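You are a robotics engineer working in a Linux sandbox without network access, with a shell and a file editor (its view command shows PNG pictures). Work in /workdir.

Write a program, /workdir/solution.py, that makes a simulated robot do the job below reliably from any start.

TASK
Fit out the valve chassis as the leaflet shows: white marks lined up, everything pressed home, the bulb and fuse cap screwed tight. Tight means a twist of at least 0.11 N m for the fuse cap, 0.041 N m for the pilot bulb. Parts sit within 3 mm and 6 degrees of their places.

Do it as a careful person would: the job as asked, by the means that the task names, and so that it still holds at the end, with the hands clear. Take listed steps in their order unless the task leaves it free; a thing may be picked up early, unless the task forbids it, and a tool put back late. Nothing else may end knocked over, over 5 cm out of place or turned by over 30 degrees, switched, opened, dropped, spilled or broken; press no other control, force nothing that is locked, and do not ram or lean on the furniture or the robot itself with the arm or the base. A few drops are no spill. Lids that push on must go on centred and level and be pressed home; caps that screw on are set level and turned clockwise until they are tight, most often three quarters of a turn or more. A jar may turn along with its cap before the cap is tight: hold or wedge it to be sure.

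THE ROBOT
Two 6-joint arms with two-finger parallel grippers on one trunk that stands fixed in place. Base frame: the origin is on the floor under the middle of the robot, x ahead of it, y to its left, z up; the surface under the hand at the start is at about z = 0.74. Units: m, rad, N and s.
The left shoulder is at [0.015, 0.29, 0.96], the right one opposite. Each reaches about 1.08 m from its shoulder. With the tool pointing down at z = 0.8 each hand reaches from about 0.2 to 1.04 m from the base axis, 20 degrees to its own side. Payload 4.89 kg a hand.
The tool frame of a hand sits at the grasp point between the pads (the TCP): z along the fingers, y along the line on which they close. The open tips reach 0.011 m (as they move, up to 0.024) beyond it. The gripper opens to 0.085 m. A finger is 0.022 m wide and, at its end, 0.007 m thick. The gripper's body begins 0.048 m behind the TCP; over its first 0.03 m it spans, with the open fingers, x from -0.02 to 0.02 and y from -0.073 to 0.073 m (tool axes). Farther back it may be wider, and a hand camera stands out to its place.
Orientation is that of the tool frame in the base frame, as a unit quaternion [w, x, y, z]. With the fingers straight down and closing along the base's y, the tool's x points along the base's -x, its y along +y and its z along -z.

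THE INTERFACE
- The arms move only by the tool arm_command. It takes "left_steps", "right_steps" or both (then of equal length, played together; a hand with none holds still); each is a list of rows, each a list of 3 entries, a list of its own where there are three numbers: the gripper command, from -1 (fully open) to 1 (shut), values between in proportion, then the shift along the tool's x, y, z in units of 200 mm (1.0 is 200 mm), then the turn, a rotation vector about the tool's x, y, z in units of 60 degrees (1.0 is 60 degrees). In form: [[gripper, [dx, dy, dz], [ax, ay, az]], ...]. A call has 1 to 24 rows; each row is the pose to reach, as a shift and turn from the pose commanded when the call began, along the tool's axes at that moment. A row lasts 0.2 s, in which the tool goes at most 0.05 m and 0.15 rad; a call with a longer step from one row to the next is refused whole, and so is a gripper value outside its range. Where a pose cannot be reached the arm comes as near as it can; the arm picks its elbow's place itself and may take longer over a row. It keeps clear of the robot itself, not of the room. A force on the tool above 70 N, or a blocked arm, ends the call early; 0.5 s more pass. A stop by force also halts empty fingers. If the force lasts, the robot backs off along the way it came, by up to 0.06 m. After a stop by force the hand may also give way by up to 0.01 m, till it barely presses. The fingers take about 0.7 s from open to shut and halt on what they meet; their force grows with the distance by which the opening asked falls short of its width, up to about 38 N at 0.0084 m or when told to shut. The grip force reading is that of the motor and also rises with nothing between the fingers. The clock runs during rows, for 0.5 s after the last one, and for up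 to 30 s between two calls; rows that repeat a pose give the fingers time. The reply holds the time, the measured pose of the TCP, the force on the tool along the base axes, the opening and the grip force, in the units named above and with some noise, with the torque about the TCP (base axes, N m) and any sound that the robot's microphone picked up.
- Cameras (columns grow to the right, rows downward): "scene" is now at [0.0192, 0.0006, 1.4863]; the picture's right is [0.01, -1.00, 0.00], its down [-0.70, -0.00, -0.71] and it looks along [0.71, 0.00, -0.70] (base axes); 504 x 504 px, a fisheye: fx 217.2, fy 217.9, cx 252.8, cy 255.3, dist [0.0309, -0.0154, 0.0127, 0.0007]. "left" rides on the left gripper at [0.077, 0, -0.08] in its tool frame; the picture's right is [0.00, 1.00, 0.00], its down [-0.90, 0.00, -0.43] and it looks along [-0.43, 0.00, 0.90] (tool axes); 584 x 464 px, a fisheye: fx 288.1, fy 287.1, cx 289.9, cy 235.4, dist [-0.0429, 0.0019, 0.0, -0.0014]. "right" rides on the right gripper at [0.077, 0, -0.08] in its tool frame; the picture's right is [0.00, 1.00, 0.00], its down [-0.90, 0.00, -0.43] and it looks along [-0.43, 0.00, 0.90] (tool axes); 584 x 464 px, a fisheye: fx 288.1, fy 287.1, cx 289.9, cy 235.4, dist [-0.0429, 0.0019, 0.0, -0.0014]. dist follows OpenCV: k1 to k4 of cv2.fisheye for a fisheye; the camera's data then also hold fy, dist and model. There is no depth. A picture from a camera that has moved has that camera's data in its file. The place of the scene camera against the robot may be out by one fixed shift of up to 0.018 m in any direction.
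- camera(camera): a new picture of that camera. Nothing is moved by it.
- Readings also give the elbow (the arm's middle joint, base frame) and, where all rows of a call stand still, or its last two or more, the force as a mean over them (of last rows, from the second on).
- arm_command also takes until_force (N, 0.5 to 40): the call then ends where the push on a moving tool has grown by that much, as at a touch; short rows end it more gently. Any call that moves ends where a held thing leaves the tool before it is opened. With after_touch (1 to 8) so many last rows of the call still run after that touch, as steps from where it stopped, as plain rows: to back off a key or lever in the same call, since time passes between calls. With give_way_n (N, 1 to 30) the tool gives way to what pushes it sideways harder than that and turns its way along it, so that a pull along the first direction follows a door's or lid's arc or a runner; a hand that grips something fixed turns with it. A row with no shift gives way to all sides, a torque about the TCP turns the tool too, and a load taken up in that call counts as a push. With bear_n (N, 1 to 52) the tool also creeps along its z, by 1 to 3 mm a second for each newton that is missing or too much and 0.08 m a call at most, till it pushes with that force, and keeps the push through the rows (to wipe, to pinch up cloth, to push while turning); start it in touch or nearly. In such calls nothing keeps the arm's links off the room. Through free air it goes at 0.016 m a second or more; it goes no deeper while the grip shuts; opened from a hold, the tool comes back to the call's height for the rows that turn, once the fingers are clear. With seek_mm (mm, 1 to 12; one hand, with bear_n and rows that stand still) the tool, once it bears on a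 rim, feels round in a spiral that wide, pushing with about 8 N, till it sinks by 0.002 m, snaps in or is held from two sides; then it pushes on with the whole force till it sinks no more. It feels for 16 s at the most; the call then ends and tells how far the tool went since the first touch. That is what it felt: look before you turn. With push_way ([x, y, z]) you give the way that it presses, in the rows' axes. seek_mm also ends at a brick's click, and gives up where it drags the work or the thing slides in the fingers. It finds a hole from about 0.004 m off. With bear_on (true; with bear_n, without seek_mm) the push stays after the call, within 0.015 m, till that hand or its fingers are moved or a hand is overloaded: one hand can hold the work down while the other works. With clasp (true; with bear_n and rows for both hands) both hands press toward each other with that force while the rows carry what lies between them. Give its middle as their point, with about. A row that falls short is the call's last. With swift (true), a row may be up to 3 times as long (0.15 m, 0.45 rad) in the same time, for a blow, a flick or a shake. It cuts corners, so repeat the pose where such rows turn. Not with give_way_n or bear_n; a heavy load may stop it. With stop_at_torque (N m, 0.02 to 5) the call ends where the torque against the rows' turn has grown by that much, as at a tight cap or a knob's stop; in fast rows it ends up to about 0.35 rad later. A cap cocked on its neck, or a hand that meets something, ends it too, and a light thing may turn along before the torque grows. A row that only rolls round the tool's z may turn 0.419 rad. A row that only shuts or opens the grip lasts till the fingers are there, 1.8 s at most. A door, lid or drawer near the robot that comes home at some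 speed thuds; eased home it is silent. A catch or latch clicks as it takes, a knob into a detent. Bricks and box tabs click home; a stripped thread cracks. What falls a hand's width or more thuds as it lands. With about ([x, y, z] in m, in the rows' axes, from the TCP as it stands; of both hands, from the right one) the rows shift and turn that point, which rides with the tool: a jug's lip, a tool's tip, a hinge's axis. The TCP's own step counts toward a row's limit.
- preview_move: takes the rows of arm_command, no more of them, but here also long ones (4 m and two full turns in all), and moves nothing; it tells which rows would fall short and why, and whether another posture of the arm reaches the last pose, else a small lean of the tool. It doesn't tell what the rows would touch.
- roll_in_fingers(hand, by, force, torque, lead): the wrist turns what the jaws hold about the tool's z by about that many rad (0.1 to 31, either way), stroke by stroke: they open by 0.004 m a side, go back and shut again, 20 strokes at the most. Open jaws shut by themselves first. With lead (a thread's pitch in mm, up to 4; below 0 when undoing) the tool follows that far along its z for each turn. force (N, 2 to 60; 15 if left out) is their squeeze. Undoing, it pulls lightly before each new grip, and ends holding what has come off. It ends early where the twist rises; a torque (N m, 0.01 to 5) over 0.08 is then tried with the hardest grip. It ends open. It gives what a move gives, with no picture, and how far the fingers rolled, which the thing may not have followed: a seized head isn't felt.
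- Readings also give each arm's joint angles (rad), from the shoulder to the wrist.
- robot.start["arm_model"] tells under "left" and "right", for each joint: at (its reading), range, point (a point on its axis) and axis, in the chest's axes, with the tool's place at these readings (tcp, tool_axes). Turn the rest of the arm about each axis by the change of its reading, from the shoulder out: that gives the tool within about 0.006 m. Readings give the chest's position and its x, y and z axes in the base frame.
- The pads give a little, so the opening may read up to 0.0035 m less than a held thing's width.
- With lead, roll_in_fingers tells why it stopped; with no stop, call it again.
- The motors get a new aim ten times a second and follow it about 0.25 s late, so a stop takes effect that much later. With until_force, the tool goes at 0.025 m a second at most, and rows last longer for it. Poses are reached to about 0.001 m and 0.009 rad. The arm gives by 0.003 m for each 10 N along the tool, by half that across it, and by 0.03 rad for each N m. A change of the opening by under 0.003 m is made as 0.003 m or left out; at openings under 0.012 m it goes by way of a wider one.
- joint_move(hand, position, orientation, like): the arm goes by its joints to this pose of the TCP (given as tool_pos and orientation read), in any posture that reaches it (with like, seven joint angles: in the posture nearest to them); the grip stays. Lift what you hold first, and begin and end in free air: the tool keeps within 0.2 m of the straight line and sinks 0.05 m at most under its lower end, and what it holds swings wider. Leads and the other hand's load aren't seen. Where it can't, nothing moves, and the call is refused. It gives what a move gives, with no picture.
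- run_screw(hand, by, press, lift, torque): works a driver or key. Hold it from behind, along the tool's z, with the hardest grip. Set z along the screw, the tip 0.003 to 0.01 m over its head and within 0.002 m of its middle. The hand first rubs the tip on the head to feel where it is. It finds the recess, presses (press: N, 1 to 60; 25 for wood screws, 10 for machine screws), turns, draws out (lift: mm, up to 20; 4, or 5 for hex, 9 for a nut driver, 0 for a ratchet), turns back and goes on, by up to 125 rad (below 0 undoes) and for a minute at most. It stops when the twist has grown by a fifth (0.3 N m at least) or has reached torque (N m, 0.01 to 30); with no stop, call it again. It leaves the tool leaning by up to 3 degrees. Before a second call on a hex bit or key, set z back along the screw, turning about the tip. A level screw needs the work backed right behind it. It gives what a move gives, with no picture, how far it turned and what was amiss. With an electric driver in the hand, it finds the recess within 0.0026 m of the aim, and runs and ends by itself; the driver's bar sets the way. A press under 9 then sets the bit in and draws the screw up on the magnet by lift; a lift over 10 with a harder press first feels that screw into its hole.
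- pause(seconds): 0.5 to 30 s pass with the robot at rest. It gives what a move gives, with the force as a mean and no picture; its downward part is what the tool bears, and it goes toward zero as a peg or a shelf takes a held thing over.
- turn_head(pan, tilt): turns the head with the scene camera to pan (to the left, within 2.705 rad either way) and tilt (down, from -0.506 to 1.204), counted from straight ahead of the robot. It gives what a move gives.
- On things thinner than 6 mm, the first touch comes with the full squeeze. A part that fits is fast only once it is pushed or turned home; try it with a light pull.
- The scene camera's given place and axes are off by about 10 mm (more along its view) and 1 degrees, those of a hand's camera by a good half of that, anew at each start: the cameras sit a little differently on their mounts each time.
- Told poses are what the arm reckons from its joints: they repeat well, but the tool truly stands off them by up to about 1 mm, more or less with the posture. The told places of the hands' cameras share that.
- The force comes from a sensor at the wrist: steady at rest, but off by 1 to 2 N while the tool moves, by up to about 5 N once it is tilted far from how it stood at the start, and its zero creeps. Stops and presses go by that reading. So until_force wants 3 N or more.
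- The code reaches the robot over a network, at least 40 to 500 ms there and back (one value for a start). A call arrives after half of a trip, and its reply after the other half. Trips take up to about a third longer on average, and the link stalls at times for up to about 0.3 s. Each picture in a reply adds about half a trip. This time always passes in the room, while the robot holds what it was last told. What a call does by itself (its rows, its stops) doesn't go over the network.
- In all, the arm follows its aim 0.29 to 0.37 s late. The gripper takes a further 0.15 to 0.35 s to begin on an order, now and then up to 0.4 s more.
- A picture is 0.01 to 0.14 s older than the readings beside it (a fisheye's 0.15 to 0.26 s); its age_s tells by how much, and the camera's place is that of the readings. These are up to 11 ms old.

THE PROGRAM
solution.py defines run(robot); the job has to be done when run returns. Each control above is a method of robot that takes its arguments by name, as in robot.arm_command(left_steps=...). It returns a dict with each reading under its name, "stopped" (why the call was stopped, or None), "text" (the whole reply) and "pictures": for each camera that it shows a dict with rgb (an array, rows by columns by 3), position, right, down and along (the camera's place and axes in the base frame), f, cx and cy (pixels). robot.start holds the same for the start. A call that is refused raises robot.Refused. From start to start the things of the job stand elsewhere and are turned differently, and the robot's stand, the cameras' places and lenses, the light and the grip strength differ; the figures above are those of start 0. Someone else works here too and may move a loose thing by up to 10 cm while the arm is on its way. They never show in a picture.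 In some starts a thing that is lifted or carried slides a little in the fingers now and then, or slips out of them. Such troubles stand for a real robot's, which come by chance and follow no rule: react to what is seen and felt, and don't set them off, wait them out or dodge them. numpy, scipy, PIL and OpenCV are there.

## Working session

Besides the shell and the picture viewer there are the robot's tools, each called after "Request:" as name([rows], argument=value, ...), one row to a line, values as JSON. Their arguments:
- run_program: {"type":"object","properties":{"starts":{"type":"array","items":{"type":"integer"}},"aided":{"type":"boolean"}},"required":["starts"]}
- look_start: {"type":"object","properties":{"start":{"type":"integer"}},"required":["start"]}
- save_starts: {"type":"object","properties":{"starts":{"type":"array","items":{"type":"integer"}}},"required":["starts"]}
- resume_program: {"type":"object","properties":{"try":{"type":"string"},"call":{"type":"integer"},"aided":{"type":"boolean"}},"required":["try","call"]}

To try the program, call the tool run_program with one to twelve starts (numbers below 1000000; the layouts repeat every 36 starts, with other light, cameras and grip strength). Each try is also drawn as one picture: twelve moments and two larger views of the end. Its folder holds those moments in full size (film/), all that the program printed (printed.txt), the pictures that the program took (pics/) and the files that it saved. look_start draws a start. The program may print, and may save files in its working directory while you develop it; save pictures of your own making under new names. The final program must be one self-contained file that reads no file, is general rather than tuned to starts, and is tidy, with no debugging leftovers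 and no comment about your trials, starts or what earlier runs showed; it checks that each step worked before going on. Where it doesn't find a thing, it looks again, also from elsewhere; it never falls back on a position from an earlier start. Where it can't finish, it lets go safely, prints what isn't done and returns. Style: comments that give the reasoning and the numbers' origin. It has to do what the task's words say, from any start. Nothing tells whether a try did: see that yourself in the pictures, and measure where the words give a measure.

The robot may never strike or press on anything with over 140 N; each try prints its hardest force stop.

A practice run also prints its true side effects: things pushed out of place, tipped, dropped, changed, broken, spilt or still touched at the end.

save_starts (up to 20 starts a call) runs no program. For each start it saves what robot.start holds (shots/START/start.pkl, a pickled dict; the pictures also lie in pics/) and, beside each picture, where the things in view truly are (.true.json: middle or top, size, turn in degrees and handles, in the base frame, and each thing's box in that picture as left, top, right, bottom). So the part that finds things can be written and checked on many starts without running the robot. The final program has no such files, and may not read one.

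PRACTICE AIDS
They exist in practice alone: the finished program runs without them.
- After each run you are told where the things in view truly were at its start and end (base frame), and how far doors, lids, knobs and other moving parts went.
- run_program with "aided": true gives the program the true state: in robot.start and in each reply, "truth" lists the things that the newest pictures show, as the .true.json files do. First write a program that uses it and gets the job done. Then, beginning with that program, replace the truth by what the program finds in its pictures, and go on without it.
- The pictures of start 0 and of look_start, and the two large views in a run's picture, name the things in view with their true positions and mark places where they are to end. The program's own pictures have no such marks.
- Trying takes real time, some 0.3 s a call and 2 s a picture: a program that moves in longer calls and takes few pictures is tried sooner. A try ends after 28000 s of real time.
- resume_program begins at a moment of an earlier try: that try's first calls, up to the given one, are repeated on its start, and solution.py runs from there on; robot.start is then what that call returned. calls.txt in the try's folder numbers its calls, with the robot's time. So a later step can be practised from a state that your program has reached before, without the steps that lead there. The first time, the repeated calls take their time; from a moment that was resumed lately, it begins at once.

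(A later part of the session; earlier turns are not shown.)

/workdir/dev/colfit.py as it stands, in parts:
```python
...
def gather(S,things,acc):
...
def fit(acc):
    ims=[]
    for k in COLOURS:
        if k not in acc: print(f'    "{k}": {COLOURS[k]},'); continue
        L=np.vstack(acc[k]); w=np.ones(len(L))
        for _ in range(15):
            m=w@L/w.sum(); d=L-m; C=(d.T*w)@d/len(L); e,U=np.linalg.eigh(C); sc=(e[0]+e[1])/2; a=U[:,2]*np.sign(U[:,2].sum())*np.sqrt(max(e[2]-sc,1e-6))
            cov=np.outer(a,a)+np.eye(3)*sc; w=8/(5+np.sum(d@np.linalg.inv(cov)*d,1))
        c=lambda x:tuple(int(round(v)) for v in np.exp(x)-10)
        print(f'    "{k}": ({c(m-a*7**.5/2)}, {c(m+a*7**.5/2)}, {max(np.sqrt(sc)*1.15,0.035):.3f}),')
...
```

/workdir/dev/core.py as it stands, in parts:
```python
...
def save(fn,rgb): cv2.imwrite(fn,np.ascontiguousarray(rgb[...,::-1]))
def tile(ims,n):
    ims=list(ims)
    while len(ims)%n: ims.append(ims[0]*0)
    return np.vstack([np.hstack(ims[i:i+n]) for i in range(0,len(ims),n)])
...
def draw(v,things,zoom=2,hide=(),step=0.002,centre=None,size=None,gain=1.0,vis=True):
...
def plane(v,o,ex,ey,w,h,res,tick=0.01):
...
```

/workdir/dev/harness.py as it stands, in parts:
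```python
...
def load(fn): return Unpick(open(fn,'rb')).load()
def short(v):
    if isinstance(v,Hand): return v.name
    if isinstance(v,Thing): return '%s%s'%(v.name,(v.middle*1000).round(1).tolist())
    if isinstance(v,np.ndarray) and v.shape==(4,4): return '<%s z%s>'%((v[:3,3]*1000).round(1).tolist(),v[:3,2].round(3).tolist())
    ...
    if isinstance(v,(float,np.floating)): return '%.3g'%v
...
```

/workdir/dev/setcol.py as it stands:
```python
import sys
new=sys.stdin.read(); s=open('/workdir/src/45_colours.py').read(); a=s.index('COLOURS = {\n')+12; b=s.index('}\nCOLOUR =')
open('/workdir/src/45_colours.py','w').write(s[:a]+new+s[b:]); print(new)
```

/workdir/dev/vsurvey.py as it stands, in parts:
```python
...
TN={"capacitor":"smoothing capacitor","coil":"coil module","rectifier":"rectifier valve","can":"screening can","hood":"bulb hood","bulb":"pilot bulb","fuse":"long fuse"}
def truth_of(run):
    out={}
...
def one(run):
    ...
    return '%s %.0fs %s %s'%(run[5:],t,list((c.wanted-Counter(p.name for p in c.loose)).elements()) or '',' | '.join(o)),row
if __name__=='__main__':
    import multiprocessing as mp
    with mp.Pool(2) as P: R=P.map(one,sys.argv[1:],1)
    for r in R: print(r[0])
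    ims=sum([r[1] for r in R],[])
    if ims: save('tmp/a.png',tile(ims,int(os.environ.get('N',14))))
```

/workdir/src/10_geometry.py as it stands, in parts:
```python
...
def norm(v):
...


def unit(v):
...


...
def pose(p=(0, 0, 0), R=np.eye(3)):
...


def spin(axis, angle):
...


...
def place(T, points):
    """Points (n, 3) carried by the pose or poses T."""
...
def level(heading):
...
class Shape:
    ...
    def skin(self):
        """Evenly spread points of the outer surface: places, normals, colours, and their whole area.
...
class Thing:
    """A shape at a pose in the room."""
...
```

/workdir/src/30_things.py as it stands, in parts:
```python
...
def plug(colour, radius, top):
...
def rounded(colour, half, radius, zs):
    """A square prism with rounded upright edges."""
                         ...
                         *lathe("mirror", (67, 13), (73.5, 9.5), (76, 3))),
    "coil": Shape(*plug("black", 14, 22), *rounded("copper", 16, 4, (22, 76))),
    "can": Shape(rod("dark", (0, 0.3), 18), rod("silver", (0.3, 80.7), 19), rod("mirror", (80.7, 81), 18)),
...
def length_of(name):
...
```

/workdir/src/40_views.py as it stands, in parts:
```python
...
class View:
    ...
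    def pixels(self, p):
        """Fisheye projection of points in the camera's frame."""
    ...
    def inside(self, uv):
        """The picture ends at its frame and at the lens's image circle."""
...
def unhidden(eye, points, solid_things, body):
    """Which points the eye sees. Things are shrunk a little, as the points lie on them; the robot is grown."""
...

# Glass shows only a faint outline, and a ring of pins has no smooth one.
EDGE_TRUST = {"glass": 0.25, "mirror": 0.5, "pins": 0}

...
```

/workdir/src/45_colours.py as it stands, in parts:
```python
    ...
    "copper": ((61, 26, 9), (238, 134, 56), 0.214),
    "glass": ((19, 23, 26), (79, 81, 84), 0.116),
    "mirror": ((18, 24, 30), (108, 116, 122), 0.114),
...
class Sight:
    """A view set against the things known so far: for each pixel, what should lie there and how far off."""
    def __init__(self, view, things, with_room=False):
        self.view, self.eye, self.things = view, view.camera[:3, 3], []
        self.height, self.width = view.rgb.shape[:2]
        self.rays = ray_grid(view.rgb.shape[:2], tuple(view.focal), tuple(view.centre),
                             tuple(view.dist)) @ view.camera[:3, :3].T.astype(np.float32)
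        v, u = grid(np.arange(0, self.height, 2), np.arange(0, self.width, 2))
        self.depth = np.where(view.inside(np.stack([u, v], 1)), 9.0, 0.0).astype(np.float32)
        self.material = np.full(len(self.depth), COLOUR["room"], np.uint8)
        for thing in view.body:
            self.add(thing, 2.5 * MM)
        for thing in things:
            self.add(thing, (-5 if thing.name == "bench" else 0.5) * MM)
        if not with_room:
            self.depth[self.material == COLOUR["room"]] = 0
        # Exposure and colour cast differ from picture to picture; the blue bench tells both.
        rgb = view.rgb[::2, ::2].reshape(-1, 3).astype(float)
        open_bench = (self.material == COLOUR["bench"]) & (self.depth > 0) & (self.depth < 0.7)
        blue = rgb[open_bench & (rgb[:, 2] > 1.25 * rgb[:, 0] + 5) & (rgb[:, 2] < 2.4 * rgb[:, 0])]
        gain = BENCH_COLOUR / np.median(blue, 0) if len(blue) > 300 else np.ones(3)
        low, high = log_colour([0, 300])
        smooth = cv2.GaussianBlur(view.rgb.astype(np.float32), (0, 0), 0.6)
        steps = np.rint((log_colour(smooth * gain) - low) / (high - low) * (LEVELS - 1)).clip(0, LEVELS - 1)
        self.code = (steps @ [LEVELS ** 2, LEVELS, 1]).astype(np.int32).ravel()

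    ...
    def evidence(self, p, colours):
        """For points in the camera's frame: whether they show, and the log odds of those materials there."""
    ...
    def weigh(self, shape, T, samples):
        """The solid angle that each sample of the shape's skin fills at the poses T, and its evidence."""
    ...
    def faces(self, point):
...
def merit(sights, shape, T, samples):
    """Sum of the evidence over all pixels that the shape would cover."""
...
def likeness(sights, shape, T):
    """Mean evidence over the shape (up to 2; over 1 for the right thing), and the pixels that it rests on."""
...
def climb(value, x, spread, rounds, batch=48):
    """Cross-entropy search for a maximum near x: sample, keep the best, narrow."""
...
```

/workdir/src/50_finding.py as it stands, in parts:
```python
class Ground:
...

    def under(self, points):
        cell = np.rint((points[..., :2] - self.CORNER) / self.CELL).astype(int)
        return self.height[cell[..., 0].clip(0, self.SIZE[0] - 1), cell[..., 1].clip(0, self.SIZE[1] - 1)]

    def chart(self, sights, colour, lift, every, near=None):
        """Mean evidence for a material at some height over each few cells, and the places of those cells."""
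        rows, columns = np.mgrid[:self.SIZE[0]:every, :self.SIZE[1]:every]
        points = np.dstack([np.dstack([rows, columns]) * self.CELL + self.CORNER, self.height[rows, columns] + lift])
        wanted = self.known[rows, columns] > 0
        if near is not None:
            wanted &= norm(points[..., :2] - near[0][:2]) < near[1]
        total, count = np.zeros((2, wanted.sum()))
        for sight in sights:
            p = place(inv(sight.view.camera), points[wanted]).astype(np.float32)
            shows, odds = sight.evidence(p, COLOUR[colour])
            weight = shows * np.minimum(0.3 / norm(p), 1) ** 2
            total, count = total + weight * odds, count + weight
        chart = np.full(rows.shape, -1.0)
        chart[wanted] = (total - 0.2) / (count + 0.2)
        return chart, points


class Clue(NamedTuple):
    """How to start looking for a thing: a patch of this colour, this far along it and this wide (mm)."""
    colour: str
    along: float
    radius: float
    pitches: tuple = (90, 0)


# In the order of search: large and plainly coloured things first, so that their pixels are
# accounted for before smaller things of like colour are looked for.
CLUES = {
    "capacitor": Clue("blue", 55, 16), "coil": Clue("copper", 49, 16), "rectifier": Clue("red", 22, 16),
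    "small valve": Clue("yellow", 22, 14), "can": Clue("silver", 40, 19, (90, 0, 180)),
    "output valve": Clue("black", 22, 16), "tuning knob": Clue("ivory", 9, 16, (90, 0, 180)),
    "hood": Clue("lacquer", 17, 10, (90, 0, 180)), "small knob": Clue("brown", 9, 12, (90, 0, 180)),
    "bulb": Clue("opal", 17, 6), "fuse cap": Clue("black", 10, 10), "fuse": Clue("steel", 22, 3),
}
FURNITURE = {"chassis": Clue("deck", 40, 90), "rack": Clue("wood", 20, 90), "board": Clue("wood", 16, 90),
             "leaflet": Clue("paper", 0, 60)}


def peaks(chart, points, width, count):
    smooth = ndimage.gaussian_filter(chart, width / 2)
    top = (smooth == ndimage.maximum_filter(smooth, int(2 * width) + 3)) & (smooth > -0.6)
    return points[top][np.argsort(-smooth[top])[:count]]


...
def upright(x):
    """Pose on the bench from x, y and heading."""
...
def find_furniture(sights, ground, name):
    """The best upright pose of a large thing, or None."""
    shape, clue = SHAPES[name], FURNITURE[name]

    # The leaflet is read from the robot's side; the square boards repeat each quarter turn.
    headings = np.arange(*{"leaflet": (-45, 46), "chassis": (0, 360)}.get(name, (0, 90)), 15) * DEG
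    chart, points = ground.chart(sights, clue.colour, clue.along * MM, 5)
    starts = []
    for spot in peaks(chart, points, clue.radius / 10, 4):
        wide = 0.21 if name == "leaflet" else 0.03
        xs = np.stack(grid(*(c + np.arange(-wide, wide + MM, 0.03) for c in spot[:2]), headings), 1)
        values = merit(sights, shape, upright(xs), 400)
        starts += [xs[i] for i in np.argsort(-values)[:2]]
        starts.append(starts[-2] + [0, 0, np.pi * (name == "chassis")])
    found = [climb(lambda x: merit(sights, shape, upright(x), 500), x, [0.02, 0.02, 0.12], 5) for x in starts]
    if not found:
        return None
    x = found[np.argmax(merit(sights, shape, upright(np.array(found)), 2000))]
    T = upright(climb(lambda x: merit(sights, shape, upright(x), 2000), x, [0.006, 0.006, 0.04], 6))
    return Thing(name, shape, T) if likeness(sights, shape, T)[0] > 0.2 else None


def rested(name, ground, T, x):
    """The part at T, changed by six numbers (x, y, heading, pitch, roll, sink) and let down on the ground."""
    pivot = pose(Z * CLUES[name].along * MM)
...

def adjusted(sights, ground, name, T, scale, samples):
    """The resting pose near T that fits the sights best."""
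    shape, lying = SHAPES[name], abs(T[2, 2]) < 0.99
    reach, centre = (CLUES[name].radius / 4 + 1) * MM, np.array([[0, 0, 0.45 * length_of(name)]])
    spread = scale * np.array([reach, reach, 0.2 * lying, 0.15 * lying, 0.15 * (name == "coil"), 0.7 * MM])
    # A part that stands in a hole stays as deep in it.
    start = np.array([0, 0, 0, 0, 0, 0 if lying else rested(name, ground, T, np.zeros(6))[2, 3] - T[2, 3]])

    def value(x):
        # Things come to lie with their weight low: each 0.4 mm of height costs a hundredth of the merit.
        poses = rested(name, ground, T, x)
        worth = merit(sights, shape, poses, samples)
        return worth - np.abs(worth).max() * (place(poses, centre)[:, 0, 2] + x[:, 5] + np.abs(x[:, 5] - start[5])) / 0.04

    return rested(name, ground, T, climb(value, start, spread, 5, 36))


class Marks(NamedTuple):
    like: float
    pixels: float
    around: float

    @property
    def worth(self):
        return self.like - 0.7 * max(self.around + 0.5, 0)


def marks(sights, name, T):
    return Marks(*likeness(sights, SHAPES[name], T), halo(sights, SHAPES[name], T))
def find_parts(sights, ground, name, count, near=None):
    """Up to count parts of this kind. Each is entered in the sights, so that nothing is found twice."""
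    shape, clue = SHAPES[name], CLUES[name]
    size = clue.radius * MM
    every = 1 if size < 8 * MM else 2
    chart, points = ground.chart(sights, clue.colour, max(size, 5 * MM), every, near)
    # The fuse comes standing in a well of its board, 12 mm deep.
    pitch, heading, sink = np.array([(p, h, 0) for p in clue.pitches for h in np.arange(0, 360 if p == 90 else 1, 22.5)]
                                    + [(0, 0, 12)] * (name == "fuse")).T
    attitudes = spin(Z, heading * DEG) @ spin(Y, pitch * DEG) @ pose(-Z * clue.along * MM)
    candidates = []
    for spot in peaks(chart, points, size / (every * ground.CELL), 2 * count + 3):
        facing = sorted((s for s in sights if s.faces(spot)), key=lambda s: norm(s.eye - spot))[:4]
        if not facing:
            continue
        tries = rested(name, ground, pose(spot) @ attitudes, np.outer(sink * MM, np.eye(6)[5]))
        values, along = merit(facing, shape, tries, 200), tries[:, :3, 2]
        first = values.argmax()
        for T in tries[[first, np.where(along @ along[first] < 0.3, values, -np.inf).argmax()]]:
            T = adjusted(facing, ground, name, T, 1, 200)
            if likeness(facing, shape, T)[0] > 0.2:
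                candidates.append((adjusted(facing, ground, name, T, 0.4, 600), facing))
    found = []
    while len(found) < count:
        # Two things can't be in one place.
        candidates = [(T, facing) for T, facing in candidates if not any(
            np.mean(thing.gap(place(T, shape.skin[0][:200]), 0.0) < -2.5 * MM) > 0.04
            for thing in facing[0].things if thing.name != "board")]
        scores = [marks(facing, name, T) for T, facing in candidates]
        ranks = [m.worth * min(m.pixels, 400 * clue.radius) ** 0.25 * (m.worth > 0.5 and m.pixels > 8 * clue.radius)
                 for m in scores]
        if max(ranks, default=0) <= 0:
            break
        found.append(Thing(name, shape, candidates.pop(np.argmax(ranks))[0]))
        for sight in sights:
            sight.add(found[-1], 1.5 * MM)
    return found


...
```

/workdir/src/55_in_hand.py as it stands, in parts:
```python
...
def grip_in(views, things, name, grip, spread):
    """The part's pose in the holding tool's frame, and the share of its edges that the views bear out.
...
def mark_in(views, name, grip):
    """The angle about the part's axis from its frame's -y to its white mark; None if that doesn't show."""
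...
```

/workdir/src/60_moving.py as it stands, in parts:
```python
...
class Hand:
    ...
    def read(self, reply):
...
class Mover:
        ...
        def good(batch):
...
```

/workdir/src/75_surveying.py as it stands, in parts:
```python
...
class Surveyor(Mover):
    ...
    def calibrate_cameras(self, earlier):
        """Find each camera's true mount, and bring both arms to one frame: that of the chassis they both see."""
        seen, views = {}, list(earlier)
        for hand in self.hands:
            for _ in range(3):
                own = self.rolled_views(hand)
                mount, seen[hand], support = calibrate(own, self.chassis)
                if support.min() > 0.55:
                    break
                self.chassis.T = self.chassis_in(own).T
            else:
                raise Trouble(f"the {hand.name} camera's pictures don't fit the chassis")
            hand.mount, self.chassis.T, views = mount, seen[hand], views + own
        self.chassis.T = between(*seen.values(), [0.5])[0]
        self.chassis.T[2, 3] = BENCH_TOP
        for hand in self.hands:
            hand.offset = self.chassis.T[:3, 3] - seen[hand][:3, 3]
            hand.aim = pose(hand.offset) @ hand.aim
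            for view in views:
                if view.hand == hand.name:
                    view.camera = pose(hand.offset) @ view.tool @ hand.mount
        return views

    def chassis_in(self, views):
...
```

```bash
cd /workdir; cat > dev/sub.py <<'E'
def sub(f,a,b):
    f=f if '/' in f else [x for x in __import__('glob').glob('/workdir/src/'+f+'*.py')][0]
    s=open(f).read(); assert s.count(a)==1,(f,s.count(a),a[:80]); open(f,'w').write(s.replace(a,b))
def span(f,a,b,new):
    """replace from a up to (not including) b"""
    f=f if '/' in f else [x for x in __import__('glob').glob('/workdir/src/'+f+'*.py')][0]
    s=open(f).read(); i=s.index(a); j=s.index(b,i+1) if b else len(s); open(f,'w').write(s[:i]+new+s[j:])
E
python3 - <<'E'
import sys; sys.path.insert(0,'dev')
from sub import *
span('50','        for thing in things:\n            if thing.name in ("bench"','    def under','''        solids = [(thing.T @ solid.T, solid) for thing in things for solid in thing.shape.solids
                  if thing.name in ("bench", "rack", "board", "chassis")]
        for T, solid in sorted(solids, key=lambda s: s[0][2, 3] + s[1].half[2]):
            # A little smaller than it is, so that a part beside it isn't taken to rest on it.
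            rim = level(np.arange(12) * 30 * DEG) + Z if solid.radii else CORNERS[[1, 5, 7, 3]]
            rim = place(T, rim * np.maximum(solid.half - [2 * MM, 2 * MM, 0], 0))
            outline = np.rint((rim[:, :2] - self.CORNER) / self.CELL).astype(np.int32)[:, ::-1]
            cv2.fillConvexPoly(self.height, outline, float(rim[0, 2]))
            cv2.fillConvexPoly(self.known, outline, 1)

''')
sub('50','''    def chart(self, sights, colour, lift, every, near=None):
        """Mean evidence for a material at some height over each few cells, and the places of those cells."""''','''    def chart(self, sights, colours, lift, every, near=None):
        """Mean evidence for any of some materials at a height over each few cells, and the places of those cells."""''')
sub('50','''            shows, odds = sight.evidence(p, COLOUR[colour])
''','''            shows, odds = sight.evidence(p, np.array([[COLOUR[name]] for name in colours.split()]))
''')
sub('50','total + weight * odds, count','total + weight * odds.max(0), count')
span('50','class Clue(','def peaks','''class Clue(NamedTuple):
    """How to start looking for a thing: a patch of these colours, this far along it and of this radius (mm)."""
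    colours: str
    along: float
    radius: float


# In the order of search: large and plainly coloured things first, so that their pixels are
# accounted for before smaller things of like colour are looked for.
CLUES = {
    "capacitor": Clue("blue", 55, 16), "coil": Clue("copper", 49, 16), "rectifier": Clue("red", 22, 16),
    "small valve": Clue("yellow", 22, 14), "can": Clue("silver", 40, 19), "output valve": Clue("black", 22, 16),
    "tuning knob": Clue("ivory brass", 9, 16), "hood": Clue("lacquer maroon", 17, 10),
    "small knob": Clue("brown brass", 9, 12), "bulb": Clue("opal", 17, 6), "fuse cap": Clue("black", 10, 10),
    "fuse": Clue("steel", 22, 3),
}
FURNITURE = {"chassis": Clue("deck", 40, 90), "rack": Clue("wood", 20, 90), "board": Clue("wood", 16, 90),
             "leaflet": Clue("paper", 0, 60)}


''')
sub('50','ground.chart(sights, clue.colour, clue.along','ground.chart(sights, clue.colours, clue.along')
sub('50','''    x = found[np.argmax(merit(sights, shape, upright(np.array(found)), 2000))]
    T = upright(climb(lambda x: merit(sights, shape, upright(x), 2000), x, [0.006, 0.006, 0.04], 6))
''','''    x = found[np.argmax(merit(sights, shape, upright(np.array(found)), 2000))]
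    # The sockets repeat each 62 mm along the chassis, so a pose that is one socket off fits rather well too.
    steps = (0, -0.062, 0.062) if name == "chassis" else (0,)
    found = upright(np.array([climb(lambda x: merit(sights, shape, upright(x), 2000), x + step * level(x[2]),
                                    [0.006, 0.006, 0.04], 6) for step in steps]))
    T = found[np.argmax(merit(sights, shape, found, 3000))]
''')
span('50','def adjusted(','class Marks','''def adjusted(sights, ground, name, T, scale, samples):
    """The pose near T that fits the sights best."""
    shape, tilted = SHAPES[name], abs(T[2, 2]) < 0.99
    reach, centre = (CLUES[name].radius / 4 + 1) * MM, np.array([[0, 0, 0.45 * length_of(name)]])
    spread = scale * np.array([reach, reach, 0.2 * tilted, 0.15 * tilted, 0.15 * (name == "coil"), 0.7 * MM])
    as_it_is = np.array([0, 0, 0, 0, 0, rested(name, ground, T, np.zeros(6))[2, 3] - T[2, 3]])
    # A part that stands in a hole stays as deep in it.
    on_ground = as_it_is * (not tilted)

    def fit(x):
        return merit(sights, shape, rested(name, ground, T, x), samples)

    def fit_and_lie_low(x):
        # Things come to lie with their weight low: each 0.4 mm of height costs a hundredth of the merit.
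        poses = rested(name, ground, T, x)
        worth = merit(sights, shape, poses, samples)
        height = place(poses, centre)[:, 0, 2] + x[:, 5] + np.abs(x[:, 5] - on_ground[5])
        return worth - np.abs(worth).max() * height / 0.04

    x = climb(fit_and_lie_low, on_ground, spread, 5, 36)
    if tilted:
        # But a part may also lean on something. That is believed where it fits clearly better.
        leaning = climb(fit, as_it_is, spread * [1, 1, 1, 1, 1, 4], 5, 36)
        x = leaning if fit(leaning) > fit(x) + 0.07 * abs(fit(x)) else x
    return rested(name, ground, T, x)


''')
span('50','    chart, points = ground.chart(sights, clue.colour, max','    found = []\n    while','''    chart, points = ground.chart(sights, clue.colours, max(size, 5 * MM), every, near)
    # Lying, leaning or standing on either end. The fuse comes standing in a well of its board, 12 mm deep.
    slanting = (90, 70, 110, 40, 140) if length_of(name) > 0.05 else (90,)
    pitch, heading, sink = np.array([(p, h, 0) for p in slanting for h in np.arange(0, 360, 22.5)] + [(0, 0, 0)]
                                    + [(0, 0, 12) if name == "fuse" else (180, 0, 0)]).T
    attitudes = spin(Z, heading * DEG) @ spin(Y, pitch * DEG) @ pose(-Z * clue.along * MM)
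    candidates = []
    for spot in peaks(chart, points, size / (every * ground.CELL), 3 * count + 3):
        facing = sorted((s for s in sights if s.faces(spot)), key=lambda s: norm(s.eye - spot))[:4]
        if not facing:
            continue
        tries = rested(name, ground, pose(spot) @ attitudes, np.outer(sink * MM, np.eye(6)[5]))
        values, along = merit(facing, shape, tries, 200), tries[:, :3, 2]
        for _ in range(3):
            best = values.argmax()
            values[along @ along[best] > 0.6] = -np.inf
            T = adjusted(facing, ground, name, tries[best], 1, 200)
            if likeness(facing, shape, T)[0] < 0.1:
                break
            candidates.append((adjusted(facing, ground, name, T, 0.4, 600), facing))
''')
sub('50','''        ranks = [m.worth * min(m.pixels, 400 * clue.radius) ** 0.25 * (m.worth > 0.5 and m.pixels > 8 * clue.radius)
                 for m in scores]''','''        ranks = [(m.like - 0.4 * m.around) * min(m.pixels, 400 * clue.radius) ** 0.25
                 * (m.worth > 0.5 and m.pixels > 8 * clue.radius) for m in scores]''')
sub('75','if support.min() > 0.55:','if support.mean() > 0.68:')
E
grep -h "# calibrate" runs/015_start*/log.txt | sed 's/.*> \[/[/' | cut -c1-50 | tr '\n' ' '
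export OMP_NUM_THREADS=1 OPENBLAS_NUM_THREADS=1
python3 - <<'E'
import sys,glob; sys.path.insert(0,'dev')
from harness import *
(views,ch),k,tr=load(sorted(glob.glob('runs/015_start3/rec/*calib*'))[0]); c,_=load(glob.glob('runs/015_start3/rec/*find_missing*')[0])
print(short(c.chassis_in(views).T), c.things[0].T[:2,3],c.things[0].shape.highs)
E
K=bad python3 dev/vsurvey.py runs/015_start[0-24-9]
```

```text
[0.82, 0.8, 0.87, 0.83, 0.81, 0.79]) cpu 1.7 [0.86, 0.86, 0.88, 0.87, 0.85, 0.9]) cpu 1.6 [0.83, 0.84, 0.84, 0.89, 0.81, 0.9]) cpu 1.6 [0.85, 0.86, 0.89, 0.86, 0.85, 0.92]) cpu 1.7 [0.82, 0.84, 0.9, 0.84, 0.83, 0.84]) cpu 1.6 [0.83, 0.83, 0.86, 0.84, 0.84, 0.87]) cpu 1.6 [0.56, 0.57, 0.57, 0.56, 0.58, 0.56]) cpu 1.8 [0.58, 0.58, 0.56, 0.61, 0.57, 0.55]) cpu 1.8 [0.57, 0.57, 0.56, 0.61, 0.58, 0.56]) cpu 1.8 [0.85, 0.85, 0.89, 0.85, 0.84, 0.85]) cpu 1.6 [0.82, 0.83, 0.86, 0.82, 0.84, 0.86]) cpu 1.5 [0.83, 0.84, 0.88, 0.86, 0.67, 0.84]) cpu 1.7 [0.85, 0.86, 0.88, 0.84, 0.86, 0.87]) cpu 1.5 [0.82, 0.84, 0.86, 0.85, 0.82, 0.87]) cpu 1.7 [0.86, 0.86, 0.88, 0.83, 0.87, 0.84]) cpu 1.6 [0.84, 0.85, 0.9, 0.84, 0.84, 0.87]) cpu 1.6 [0.84, 0.85, 0.88, 0.86, 0.84, 0.88]) cpu 1.6 [0.85, 0.88, 0.9, 0.84, 0.83, 0.85]) cpu 1.6 [0.8, 0.83, 0.87, 0.8, 0.85, 0.9]) cpu 1.7 [0.85, 0.86, 0.87, 0.88, 0.8, 0.91]) cpu 1.6 [0.83, 0.83, 0.84, 0.82, 0.81, 0.87]) cpu 1.5 <[689.7, 26.8, 740.0] z[0.0, 0.0, 1.0]> [0.85  0.017] [[0.693 0.354 0.   ]]
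015_start0 12s  output valve 1.1/-0.9 e14 p86/91 | fuse cap 1.9/-1.1 e2 p180/0
015_start1 11s  
015_start2 12s ['rectifier'] coil 1.3/-2.1 e4 p74/90 | coil 1.2/-2.1 e2 p83/90 | can 1.3/-1.4 e4 p85/110
015_start4 12s ['output valve'] coil 1.3/-1.8 e1 p78/96 | output valve 0.4/-0.7 e41 p53/91 | fuse cap 1.6/-1.9 e1 p180/0
015_start5 12s ['small valve'] coil 1.2/-2.0 e6 p69/90 | fuse cap 1.7/-2.4 e0 p180/0
015_start6 12s  coil 1.0/-1.9 e2 p83/90 | coil 0.6/-1.9 e21 p85/90
015_start7 12s  coil 1.4/-2.3 e5 p71/90 | bulb 1.5/-2.4 e1 p83/90 | fuse cap 1.6/-2.2 e1 p180/0
015_start8 11s  small valve 1.1/-1.5 e3 p103/92 | can 1.6/0.5 e26 p89/90 | fuse cap 1.8/-1.2 e2 p90/0
015_start9 13s  coil 0.8/-1.9 e13 p55/36 | output valve 1.5/0.4 e8 p91/91
```

```bash
cd /workdir; export OMP_NUM_THREADS=1 OPENBLAS_NUM_THREADS=1; cat > dev/vside.py <<'E'
"""Rectified side views of a held part: plane through its axis facing the camera, 0.2 mm/px, model outline in green."""
import sys,glob; sys.path.insert(0,'/workdir/dev')
from harness import *
ims=[]; res=float(os.environ.get('R',0.25))*MM; which=eval(os.environ.get('V','(0,1)')); H=int(os.environ.get('H',460)); W=int(os.environ.get('W',190))
for fn in sys.argv[1:]:
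    (views,things,name,grip,spread),k,truth=load(fn); g,sup=grip_in(views,things,name,grip,spread)[:2]; a=KINDS[name].pins and mark_in(views,name,g); print(fn[5:-12],name,short(g),'%.2f'%sup)
    for i in which:
        v=views[i]; T=v.holder@g; z=T[:3,2]; o=T[:3,3]+z*length_of(name)/2; ex=unit(np.cross(o-v.camera[:3,3],z))
        im=np.clip(plane(v,o,ex,-z,W,H,res)*1.4,0,255).astype(np.uint8); eye=v.camera[:3,3]
        P=place(T,np.vstack([s.outline((inv(T)@v.camera)[:3,3],0.0015)[0] for s in SHAPES[name].solids])); P=P[unhidden(eye,P,[Thing('',SHAPES[name],T)],[])]
        n=np.cross(ex,z); d=P-eye; Q=eye+d*(((o-eye)@n)/(d@n))[:,None]-o; u=np.rint(Q@ex/res+W/2).astype(int); w=np.rint(-Q@z/res+H/2).astype(int); ok=(u>=0)&(u<W)&(w>=0)&(w<H); im[w[ok],u[ok]]=(0,255,0); ims.append(im)
save('tmp/a.png',tile(ims,int(os.environ.get('N',8))))
E
grep -h "# grip_in" runs/014_start[012]/log.txt | cut -c1-100; ls runs/014_start[012]/rec/*grip_in*
```

```text
# grip_in rectifier -> (<[-37.4, -0.0, 10.9] z[0.999, -0.0, 0.048]> 0.613) cpu 0.6
# grip_in rectifier -> (<[0.5, -0.9, 78.5] z[-0.005, 0.009, -1.0]> 0.717) cpu 0.6
# grip_in capacitor -> (<[-51.6, -0.2, 14.7] z[1.0, 0.004, -0.021]> 0.62) cpu 0.6
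# grip_in capacitor -> (<[-0.8, 0.3, 91.0] z[0.007, -0.003, -1.0]> 0.731) cpu 0.6
# grip_in output valve -> (<[47.2, -0.0, 12.8] z[-0.999, -0.0, 0.043]> 0.606) cpu 0.6
# grip_in output valve -> (<[-0.2, -0.0, 88.7] z[0.001, -0.001, -1.0]> 0.695) cpu 0.6
# grip_in coil -> (<[-36.1, -0.0, 13.6] z[1.0, -0.001, 0.031]> 0.493) cpu 0.7
# grip_in coil -> (<[-0.0, -0.0, 78.6] z[0.001, -0.0, -1.0]> 0.593) cpu 0.6
# grip_in small valve -> (<[21.1, -0.3, 13.3] z[-1.0, -0.002, 0.002]> 0.588) cpu 0.6
# grip_in small valve -> (<[1.4, 0.1, 73.0] z[-0.014, 0.001, -1.0]> 0.597) cpu 0.6
# grip_in can -> (<[35.9, -0.1, 11.2] z[-1.0, 0.006, -0.006]> 0.669) cpu 0.6
# grip_in can -> (<[20.9, 0.2, 78.8] z[-0.334, -0.002, -0.942]> 0.925) cpu 0.6
# grip_in small valve -> (<[21.9, -0.0, 11.9] z[-0.998, 0.0, 0.067]> 0.66) cpu 0.6
# grip_in small valve -> (<[1.2, 0.3, 72.5] z[-0.011, -0.003, -1.0]> 0.652) cpu 0.6
# grip_in can -> (<[-41.8, 0.0, -2.2] z[0.963, -0.001, 0.269]> 0.719) cpu 0.6
# grip_in can -> (<[-0.1, -0.1, 0.9] z[0.002, 0.002, 1.0]> 0.514) cpu 0.6
# grip_in can -> (<[0.6, -0.8, 85.3] z[-0.146, 0.009, -0.989]> 0.848) cpu 0.7
# grip_in bulb -> (<[4.8, 0.1, 26.1] z[-0.995, 0.0, -0.105]> 0.529) cpu 0.5
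runs/014_start0/rec/0068_grip_in.pkl
runs/014_start0/rec/0083_grip_in.pkl
runs/014_start0/rec/0115_grip_in.pkl
runs/014_start0/rec/0130_grip_in.pkl
runs/014_start0/rec/0161_grip_in.pkl
runs/014_start0/rec/0175_grip_in.pkl
runs/014_start0/rec/0206_grip_in.pkl
runs/014_start0/rec/0219_grip_in.pkl
runs/014_start1/rec/0066_grip_in.pkl
runs/014_start1/rec/0079_grip_in.pkl
runs/014_start1/rec/0111_grip_in.pkl
runs/014_start1/rec/0126_grip_in.pkl
runs/014_start1/rec/0154_grip_in.pkl
runs/014_start1/rec/0167_grip_in.pkl
runs/014_start1/rec/0200_grip_in.pkl
runs/014_start1/rec/0213_grip_in.pkl
runs/014_start1/rec/0227_grip_in.pkl
runs/014_start2/rec/0067_grip_in.pkl
```

```bash
cd /workdir; export OMP_NUM_THREADS=1 OPENBLAS_NUM_THREADS=1; V="(1,)" W=200 python3 dev/vside.py runs/014_start0/rec/{0083,0130,0175,0219,0206}_grip_in.pkl runs/014_start1/rec/{0167,0126,0213}_grip_in.pkl >/dev/null
```

```text
(no output)
```

View /workdir/tmp/a.png

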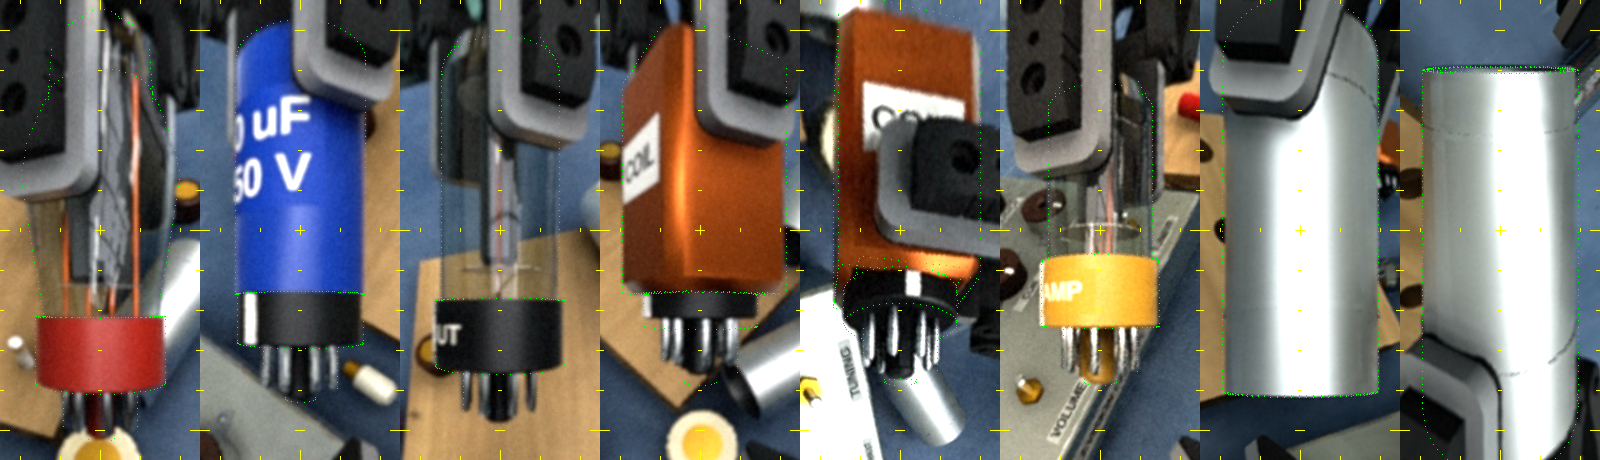

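```bash
cd /workdir; export OMP_NUM_THREADS=1 OPENBLAS_NUM_THREADS=1; python3 - <<'E'
import sys; sys.path.insert(0,'dev')
from sub import *
sub('30','''    "coil": Shape(*plug("black", 14, 22), *rounded("copper", 16, 4, (22, 76))),''','''    "coil": Shape(*plug("black", 14, 20), *rounded("copper", 16, 4, (20, 76)),
                  *[box("label", (-x, x), (-y, y), (40, 58)) for x, y in ((12, 16.1), (16.1, 12))]),''')
sub('40','''# Glass shows only a faint outline, and a ring of pins has no smooth one.
EDGE_TRUST = {"glass": 0.25, "mirror": 0.5, "pins": 0}''','''# Glass shows only a faint outline, a ring of pins has no smooth one, and not each face of a coil has its label.
EDGE_TRUST = {"glass": 0.25, "mirror": 0.5, "pins": 0, "label": 0}''')
sub('45','''    "glass": (''','''    "label": ((110, 50, 20), (255, 250, 240), 0.25),
    "glass": (''')
sub('50','fit(x) + 0.07 * abs','fit(x) + 10.07 * abs')
s=open('dev/colfit.py').read(); i=s.index("if __name__")
open('dev/colfit.py','w').write(s[:i].replace("if k not in acc:","if k not in acc or k=='label':")+'''if __name__=='__main__':
    from vsurvey import *
    acc={}
    for run in sys.argv[1:]:
        c,views=load(sorted(glob.glob(run+'/rec/*find_missing*'))[0]); truth=truth_of(run); good=[]
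        for n,T,m in pickle.load(open(run+'/found.pkl','rb')):
            p=Thing(n,SHAPES[n],T); tt=[t for t in truth if t['name']==TN.get(n,n)]; pitch=np.degrees(np.arccos(np.clip(T[2,2],-1,1)))
            x=min(tt,key=lambda t:norm(t['centre']-p.middle)) if tt else None
            if x and norm(x['centre']-p.middle)<0.005 and (abs(pitch-x['tilt'])<4 or n=='fuse cap'): p.T=pose(0.5*(x['centre']-p.middle))@T; good.append(p)
            elif ('knob' in n and T[2,2]>0.9 or n=='hood') and m[2]<-1.2 and m[0]>1.2: good.append(p)
        views=views+[v for x,v in load(glob.glob(run+'/rec/*close*')[0])[0]]
        S=[Sight(v,c.things+good) for v in views]; gather(S,[t for t in c.things if t.name!='leaflet']+good,acc)
    acc.pop('paper'); fit(acc)
''')
E
K=bad python3 dev/vsurvey.py runs/015_start[0-24-9]; python3 dev/colfit.py runs/015_start[0-24-9]
```

```text
015_start0 12s  output valve 1.3/-0.9 e6 p91/91
015_start1 11s  fuse cap 1.6/-2.1 e1 p180/0
015_start2 11s  can 0.9/-1.6 e7 p87/78 | can 0.9/-1.7 e11 p105/110
015_start4 12s  coil 1.3/-2.1 e6 p69/90 | coil 1.2/-1.7 e4 p88/96
015_start5 12s ['small valve'] fuse cap 1.7/-2.4 e0 p180/0
015_start6 12s  
015_start7 12s  coil 1.2/-2.3 e6 p70/90 | can 1.0/-1.7 e6 p82/90
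015_start8 12s  can 1.7/0.6 e25 p89/90 | fuse cap 1.8/-1.2 e2 p90/0
015_start9 14s  coil 1.3/-0.9 e12 p0/36
    "room": ((70, 78, 78), (190, 195, 190), 0.12),
    "robot": ((10, 10, 10), (90, 90, 90), 0.15),
    "bench": ((54, 70, 90), (89, 112, 141), 0.035),
    "wood": ((140, 114, 77), (209, 173, 121), 0.035),
    "hole": ((18, 10, 3), (83, 65, 39), 0.092),
    "deck": ((115, 121, 115), (246, 250, 249), 0.035),
    "side": ((20, 28, 36), (73, 81, 84), 0.059),
    "socket": ((37, 28, 23), (94, 84, 81), 0.054),
    "paper": ((60, 60, 56), (270, 262, 250), 0.06),
    "black": ((8, 9, 10), (57, 61, 63), 0.075),
    "dark": ((2, 3, 3), (57, 66, 74), 0.094),
    "red": ((71, 15, 12), (155, 73, 66), 0.166),
    "maroon": ((18, -1, -1), (77, 17, 16), 0.244),
    "yellow": ((96, 73, 30), (232, 185, 93), 0.140),
    "blue": ((10, 27, 81), (64, 92, 174), 0.138),
    "copper": ((40, 17, 7), (255, 147, 64), 0.244),
    "label": ((110, 50, 20), (255, 250, 240), 0.25),
    "glass": ((17, 21, 23), (87, 89, 93), 0.111),
    "mirror": ((15, 19, 24), (112, 120, 126), 0.128),
    "pins": ((38, 39, 39), (164, 167, 170), 0.101),
    "silver": ((80, 87, 89), (253, 255, 258), 0.046),
    "steel": ((77, 63, 44), (223, 214, 202), 0.051),
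    "brass": ((131, 101, 31), (300, 273, 133), 0.122),
    "opal": ((120, 123, 113), (272, 271, 255), 0.038),
    "ivory": ((89, 87, 72), (332, 321, 281), 0.047),
    "lacquer": ((109, 11, 8), (207, 74, 71), 0.181),
    "brown": ((14, 8, 6), (135, 107, 74), 0.191),
```

```bash
cd /workdir; export OMP_NUM_THREADS=1 OPENBLAS_NUM_THREADS=1; cat > dev/vspot.py <<'E'
"""vspot.py run:x,y,z ... : the 4 nearest sweep views of each spot with the found parts drawn"""
import sys,glob; sys.path.insert(0,'/workdir/dev')
from harness import *
ims=[]
for a in sys.argv[1:]:
    r,p=a.split(':'); run='runs/015_start'+r; p=np.array(eval(p))*MM; c,views=load(glob.glob(run+'/rec/*find_missing*')[0]); parts=[Thing(n,SHAPES[n],T) for n,T,m in pickle.load(open(run+'/found.pkl','rb'))]
    parts=[t for t in parts if norm(t.middle-p)<0.07]
    vs=sorted([v for v in views if v.inside(v.pixels(place(inv(v.camera),p[None])))[0]],key=lambda v:norm(v.camera[:3,3]-p))[:3]
    ims+=[draw(v,parts,zoom=1.6,centre=p,size=(230,230),gain=1.3) for v in vs]
save('tmp/a.png',tile(ims,6))
E
python3 dev/vspot.py 4:552,410,756 7:582,109,756 9:823,73,773 5:667,222,771 8:590,-510,765 2:641,-331,766
```

```text
(no output)
```

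View /workdir/tmp/a.png

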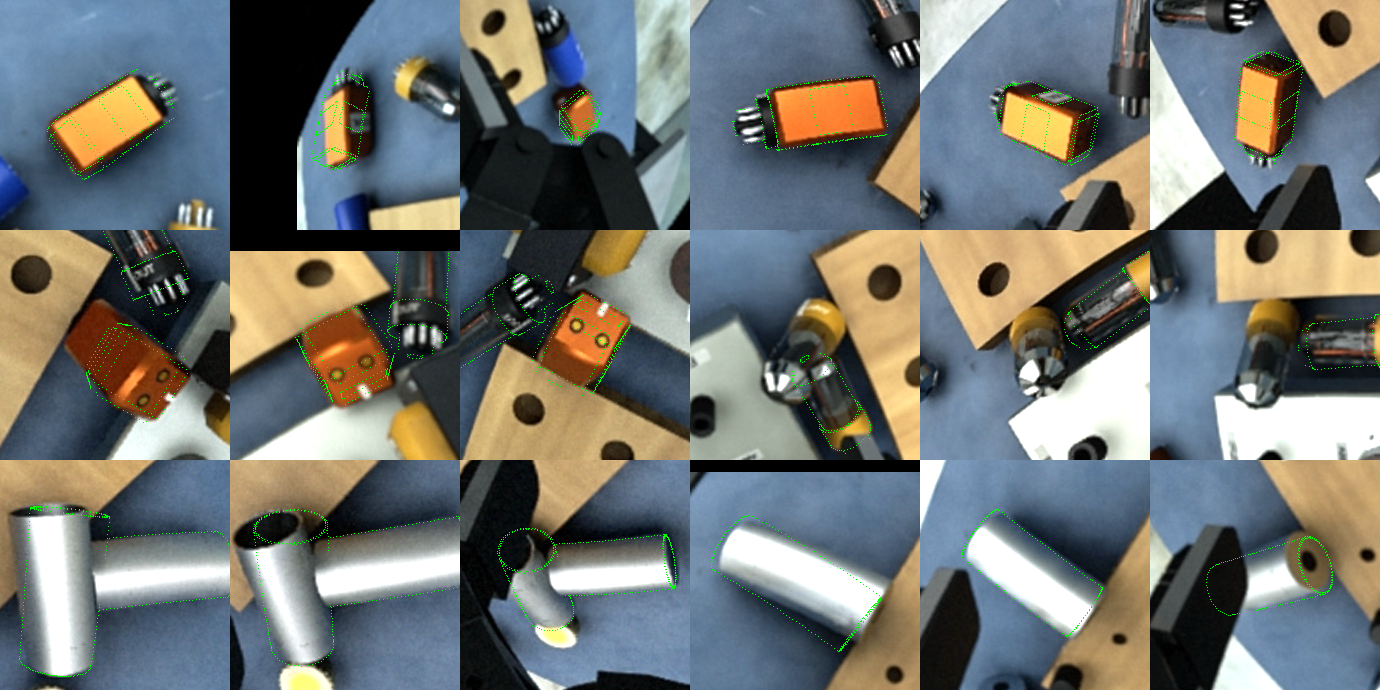

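```bash
cd /workdir; export OMP_NUM_THREADS=1 OPENBLAS_NUM_THREADS=1; python3 dev/colfit.py runs/015_start[0-24-9] | python3 dev/setcol.py >/dev/null; python3 - <<'E'
import sys,glob; sys.path.insert(0,'dev')
from harness import *
for r,name,p in ((4,'coil',(552,410,756)),(7,'coil',(582,109,756)),(9,'coil',(823,73,773)),(5,'small valve',(667,222,771)),(2,'can',(641,-331,766)),(8,'can',(567,-486,771))):
    c,views=load(glob.glob('runs/015_start%d/rec/*find_missing*'%r)[0]); p=np.array(p)*MM
    S=[Sight(v,c.things) for v in sorted([v for v in views if v.inside(v.pixels(place(inv(v.camera),p[None])))[0]],key=lambda v:norm(v.camera[:3,3]-p))[:4]]
    sh=SHAPES[name]; mid=pose(-Z*length_of(name)/2); out=[]
    for pitch in (0,20,35,50,70,80,90,100,110):
        def P(x): return pose(p+x[...,:3])@spin(Z,x[...,3])@spin(Y,pitch*DEG+0*x[...,3])@spin(Z,x[...,4])@mid
        hs=np.zeros((24,5)); hs[:,3]=np.arange(24)*15*DEG; x=hs[merit(S,sh,P(hs),600).argmax()]
        x=climb(lambda x:merit(S,sh,P(x),800),x,[.003,.003,.003,.1,.1],10); out.append('%d:%.0f(%.0f)'%(pitch,merit(S,sh,P(x),3000)*290**2/100,norm(x[:3])*1000))
    print(r,name,*out)
E
```

```text
4 coil 0:69(11) 20:64(11) 35:71(5) 50:75(6) 70:75(7) 80:70(7) 90:65(4) 100:60(3) 110:56(4)
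7 coil 0:136(20) 20:138(16) 35:150(17) 50:155(7) 70:160(1) 80:170(1) 90:170(1) 100:152(1) 110:132(4)
9 coil 0:254(13) 20:266(5) 35:268(7) 50:210(14) 70:138(12) 80:125(14) 90:129(13) 100:103(7) 110:119(12)
5 small valve 0:42(16) 20:44(8) 35:52(5) 50:61(9) 70:66(15) 80:61(14) 90:48(12) 100:41(11) 110:41(15)
2 can 0:-9(18) 20:8(15) 35:31(5) 50:58(3) 70:98(1) 80:113(1) 90:101(3) 100:101(2) 110:79(2)
8 can 0:60(12) 20:87(8) 35:109(10) 50:142(9) 70:175(1) 80:162(4) 90:153(4) 100:165(3) 110:175(1)
```

```bash
cd /workdir; export OMP_NUM_THREADS=1 OPENBLAS_NUM_THREADS=1; python3 - <<'E'
import sys,glob; sys.path.insert(0,'dev')
from harness import *
for r,name,p in ((4,'coil',(552,410,756)),(7,'coil',(582,109,756))):
    c,views=load(glob.glob('runs/015_start%d/rec/*find_missing*'%r)[0]); p=np.array(p)*MM
    S=[Sight(v,c.things) for v in sorted([v for v in views if v.inside(v.pixels(place(inv(v.camera),p[None])))[0]],key=lambda v:norm(v.camera[:3,3]-p))[:4]]
    sh=SHAPES[name]; mid=pose(-Z*length_of(name)/2)
    def P(x): return pose(p+x[...,:3])@spin(Z,x[...,3])@spin(Y,90*DEG+0*x[...,3])@mid
    hs=np.zeros((360,4)); hs[:,3]=np.arange(360)*DEG; T=P(hs[merit(S,sh,P(hs),600).argmax()])
    for s in S:
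        w,o=s.weigh(sh,T,3000); col=sh.skin[2][:3000]; print('%.2f'%norm(s.eye-p),end=' ')
        for k in np.unique(col):
            m=(col==k)
            if w[m].sum()>0: print(list(COLOURS)[k],'%.0f %.2f'%(w[m].sum()*290**2,w[m]@o[m]/w[m].sum()),end='; ')
        print()
    # how many of all views see the point
    print(sorted(round(norm(v.camera[:3,3]-p),2) for v in views if v.inside(v.pixels(place(inv(v.camera),p[None])))[0]))
E
```

```text
0.25 black 227 0.47; copper 2326 1.32; label 650 2.00; pins 255 1.13; 
0.38 copper 770 0.99; label 202 -1.71; 
0.48 copper 516 0.70; 
0.61 
[np.float64(0.25), np.float64(0.38), np.float64(0.48), np.float64(0.61)]
0.25 black 302 1.47; copper 2159 1.79; label 683 1.91; pins 325 1.40; 
0.30 black 133 -0.23; copper 2150 1.41; label 490 1.11; pins 152 0.85; 
0.31 black 141 -0.18; copper 2018 1.46; label 504 0.92; pins 149 0.84; 
0.31 black 168 0.25; copper 1661 1.64; label 560 0.96; pins 188 1.37; 
[np.float64(0.25), np.float64(0.3), np.float64(0.31), np.float64(0.31), np.float64(0.31), np.float64(0.35), np.float64(0.35), np.float64(0.38), np.float64(0.39), np.float64(0.4), np.float64(0.41), np.float64(0.43), np.float64(0.49)]
```

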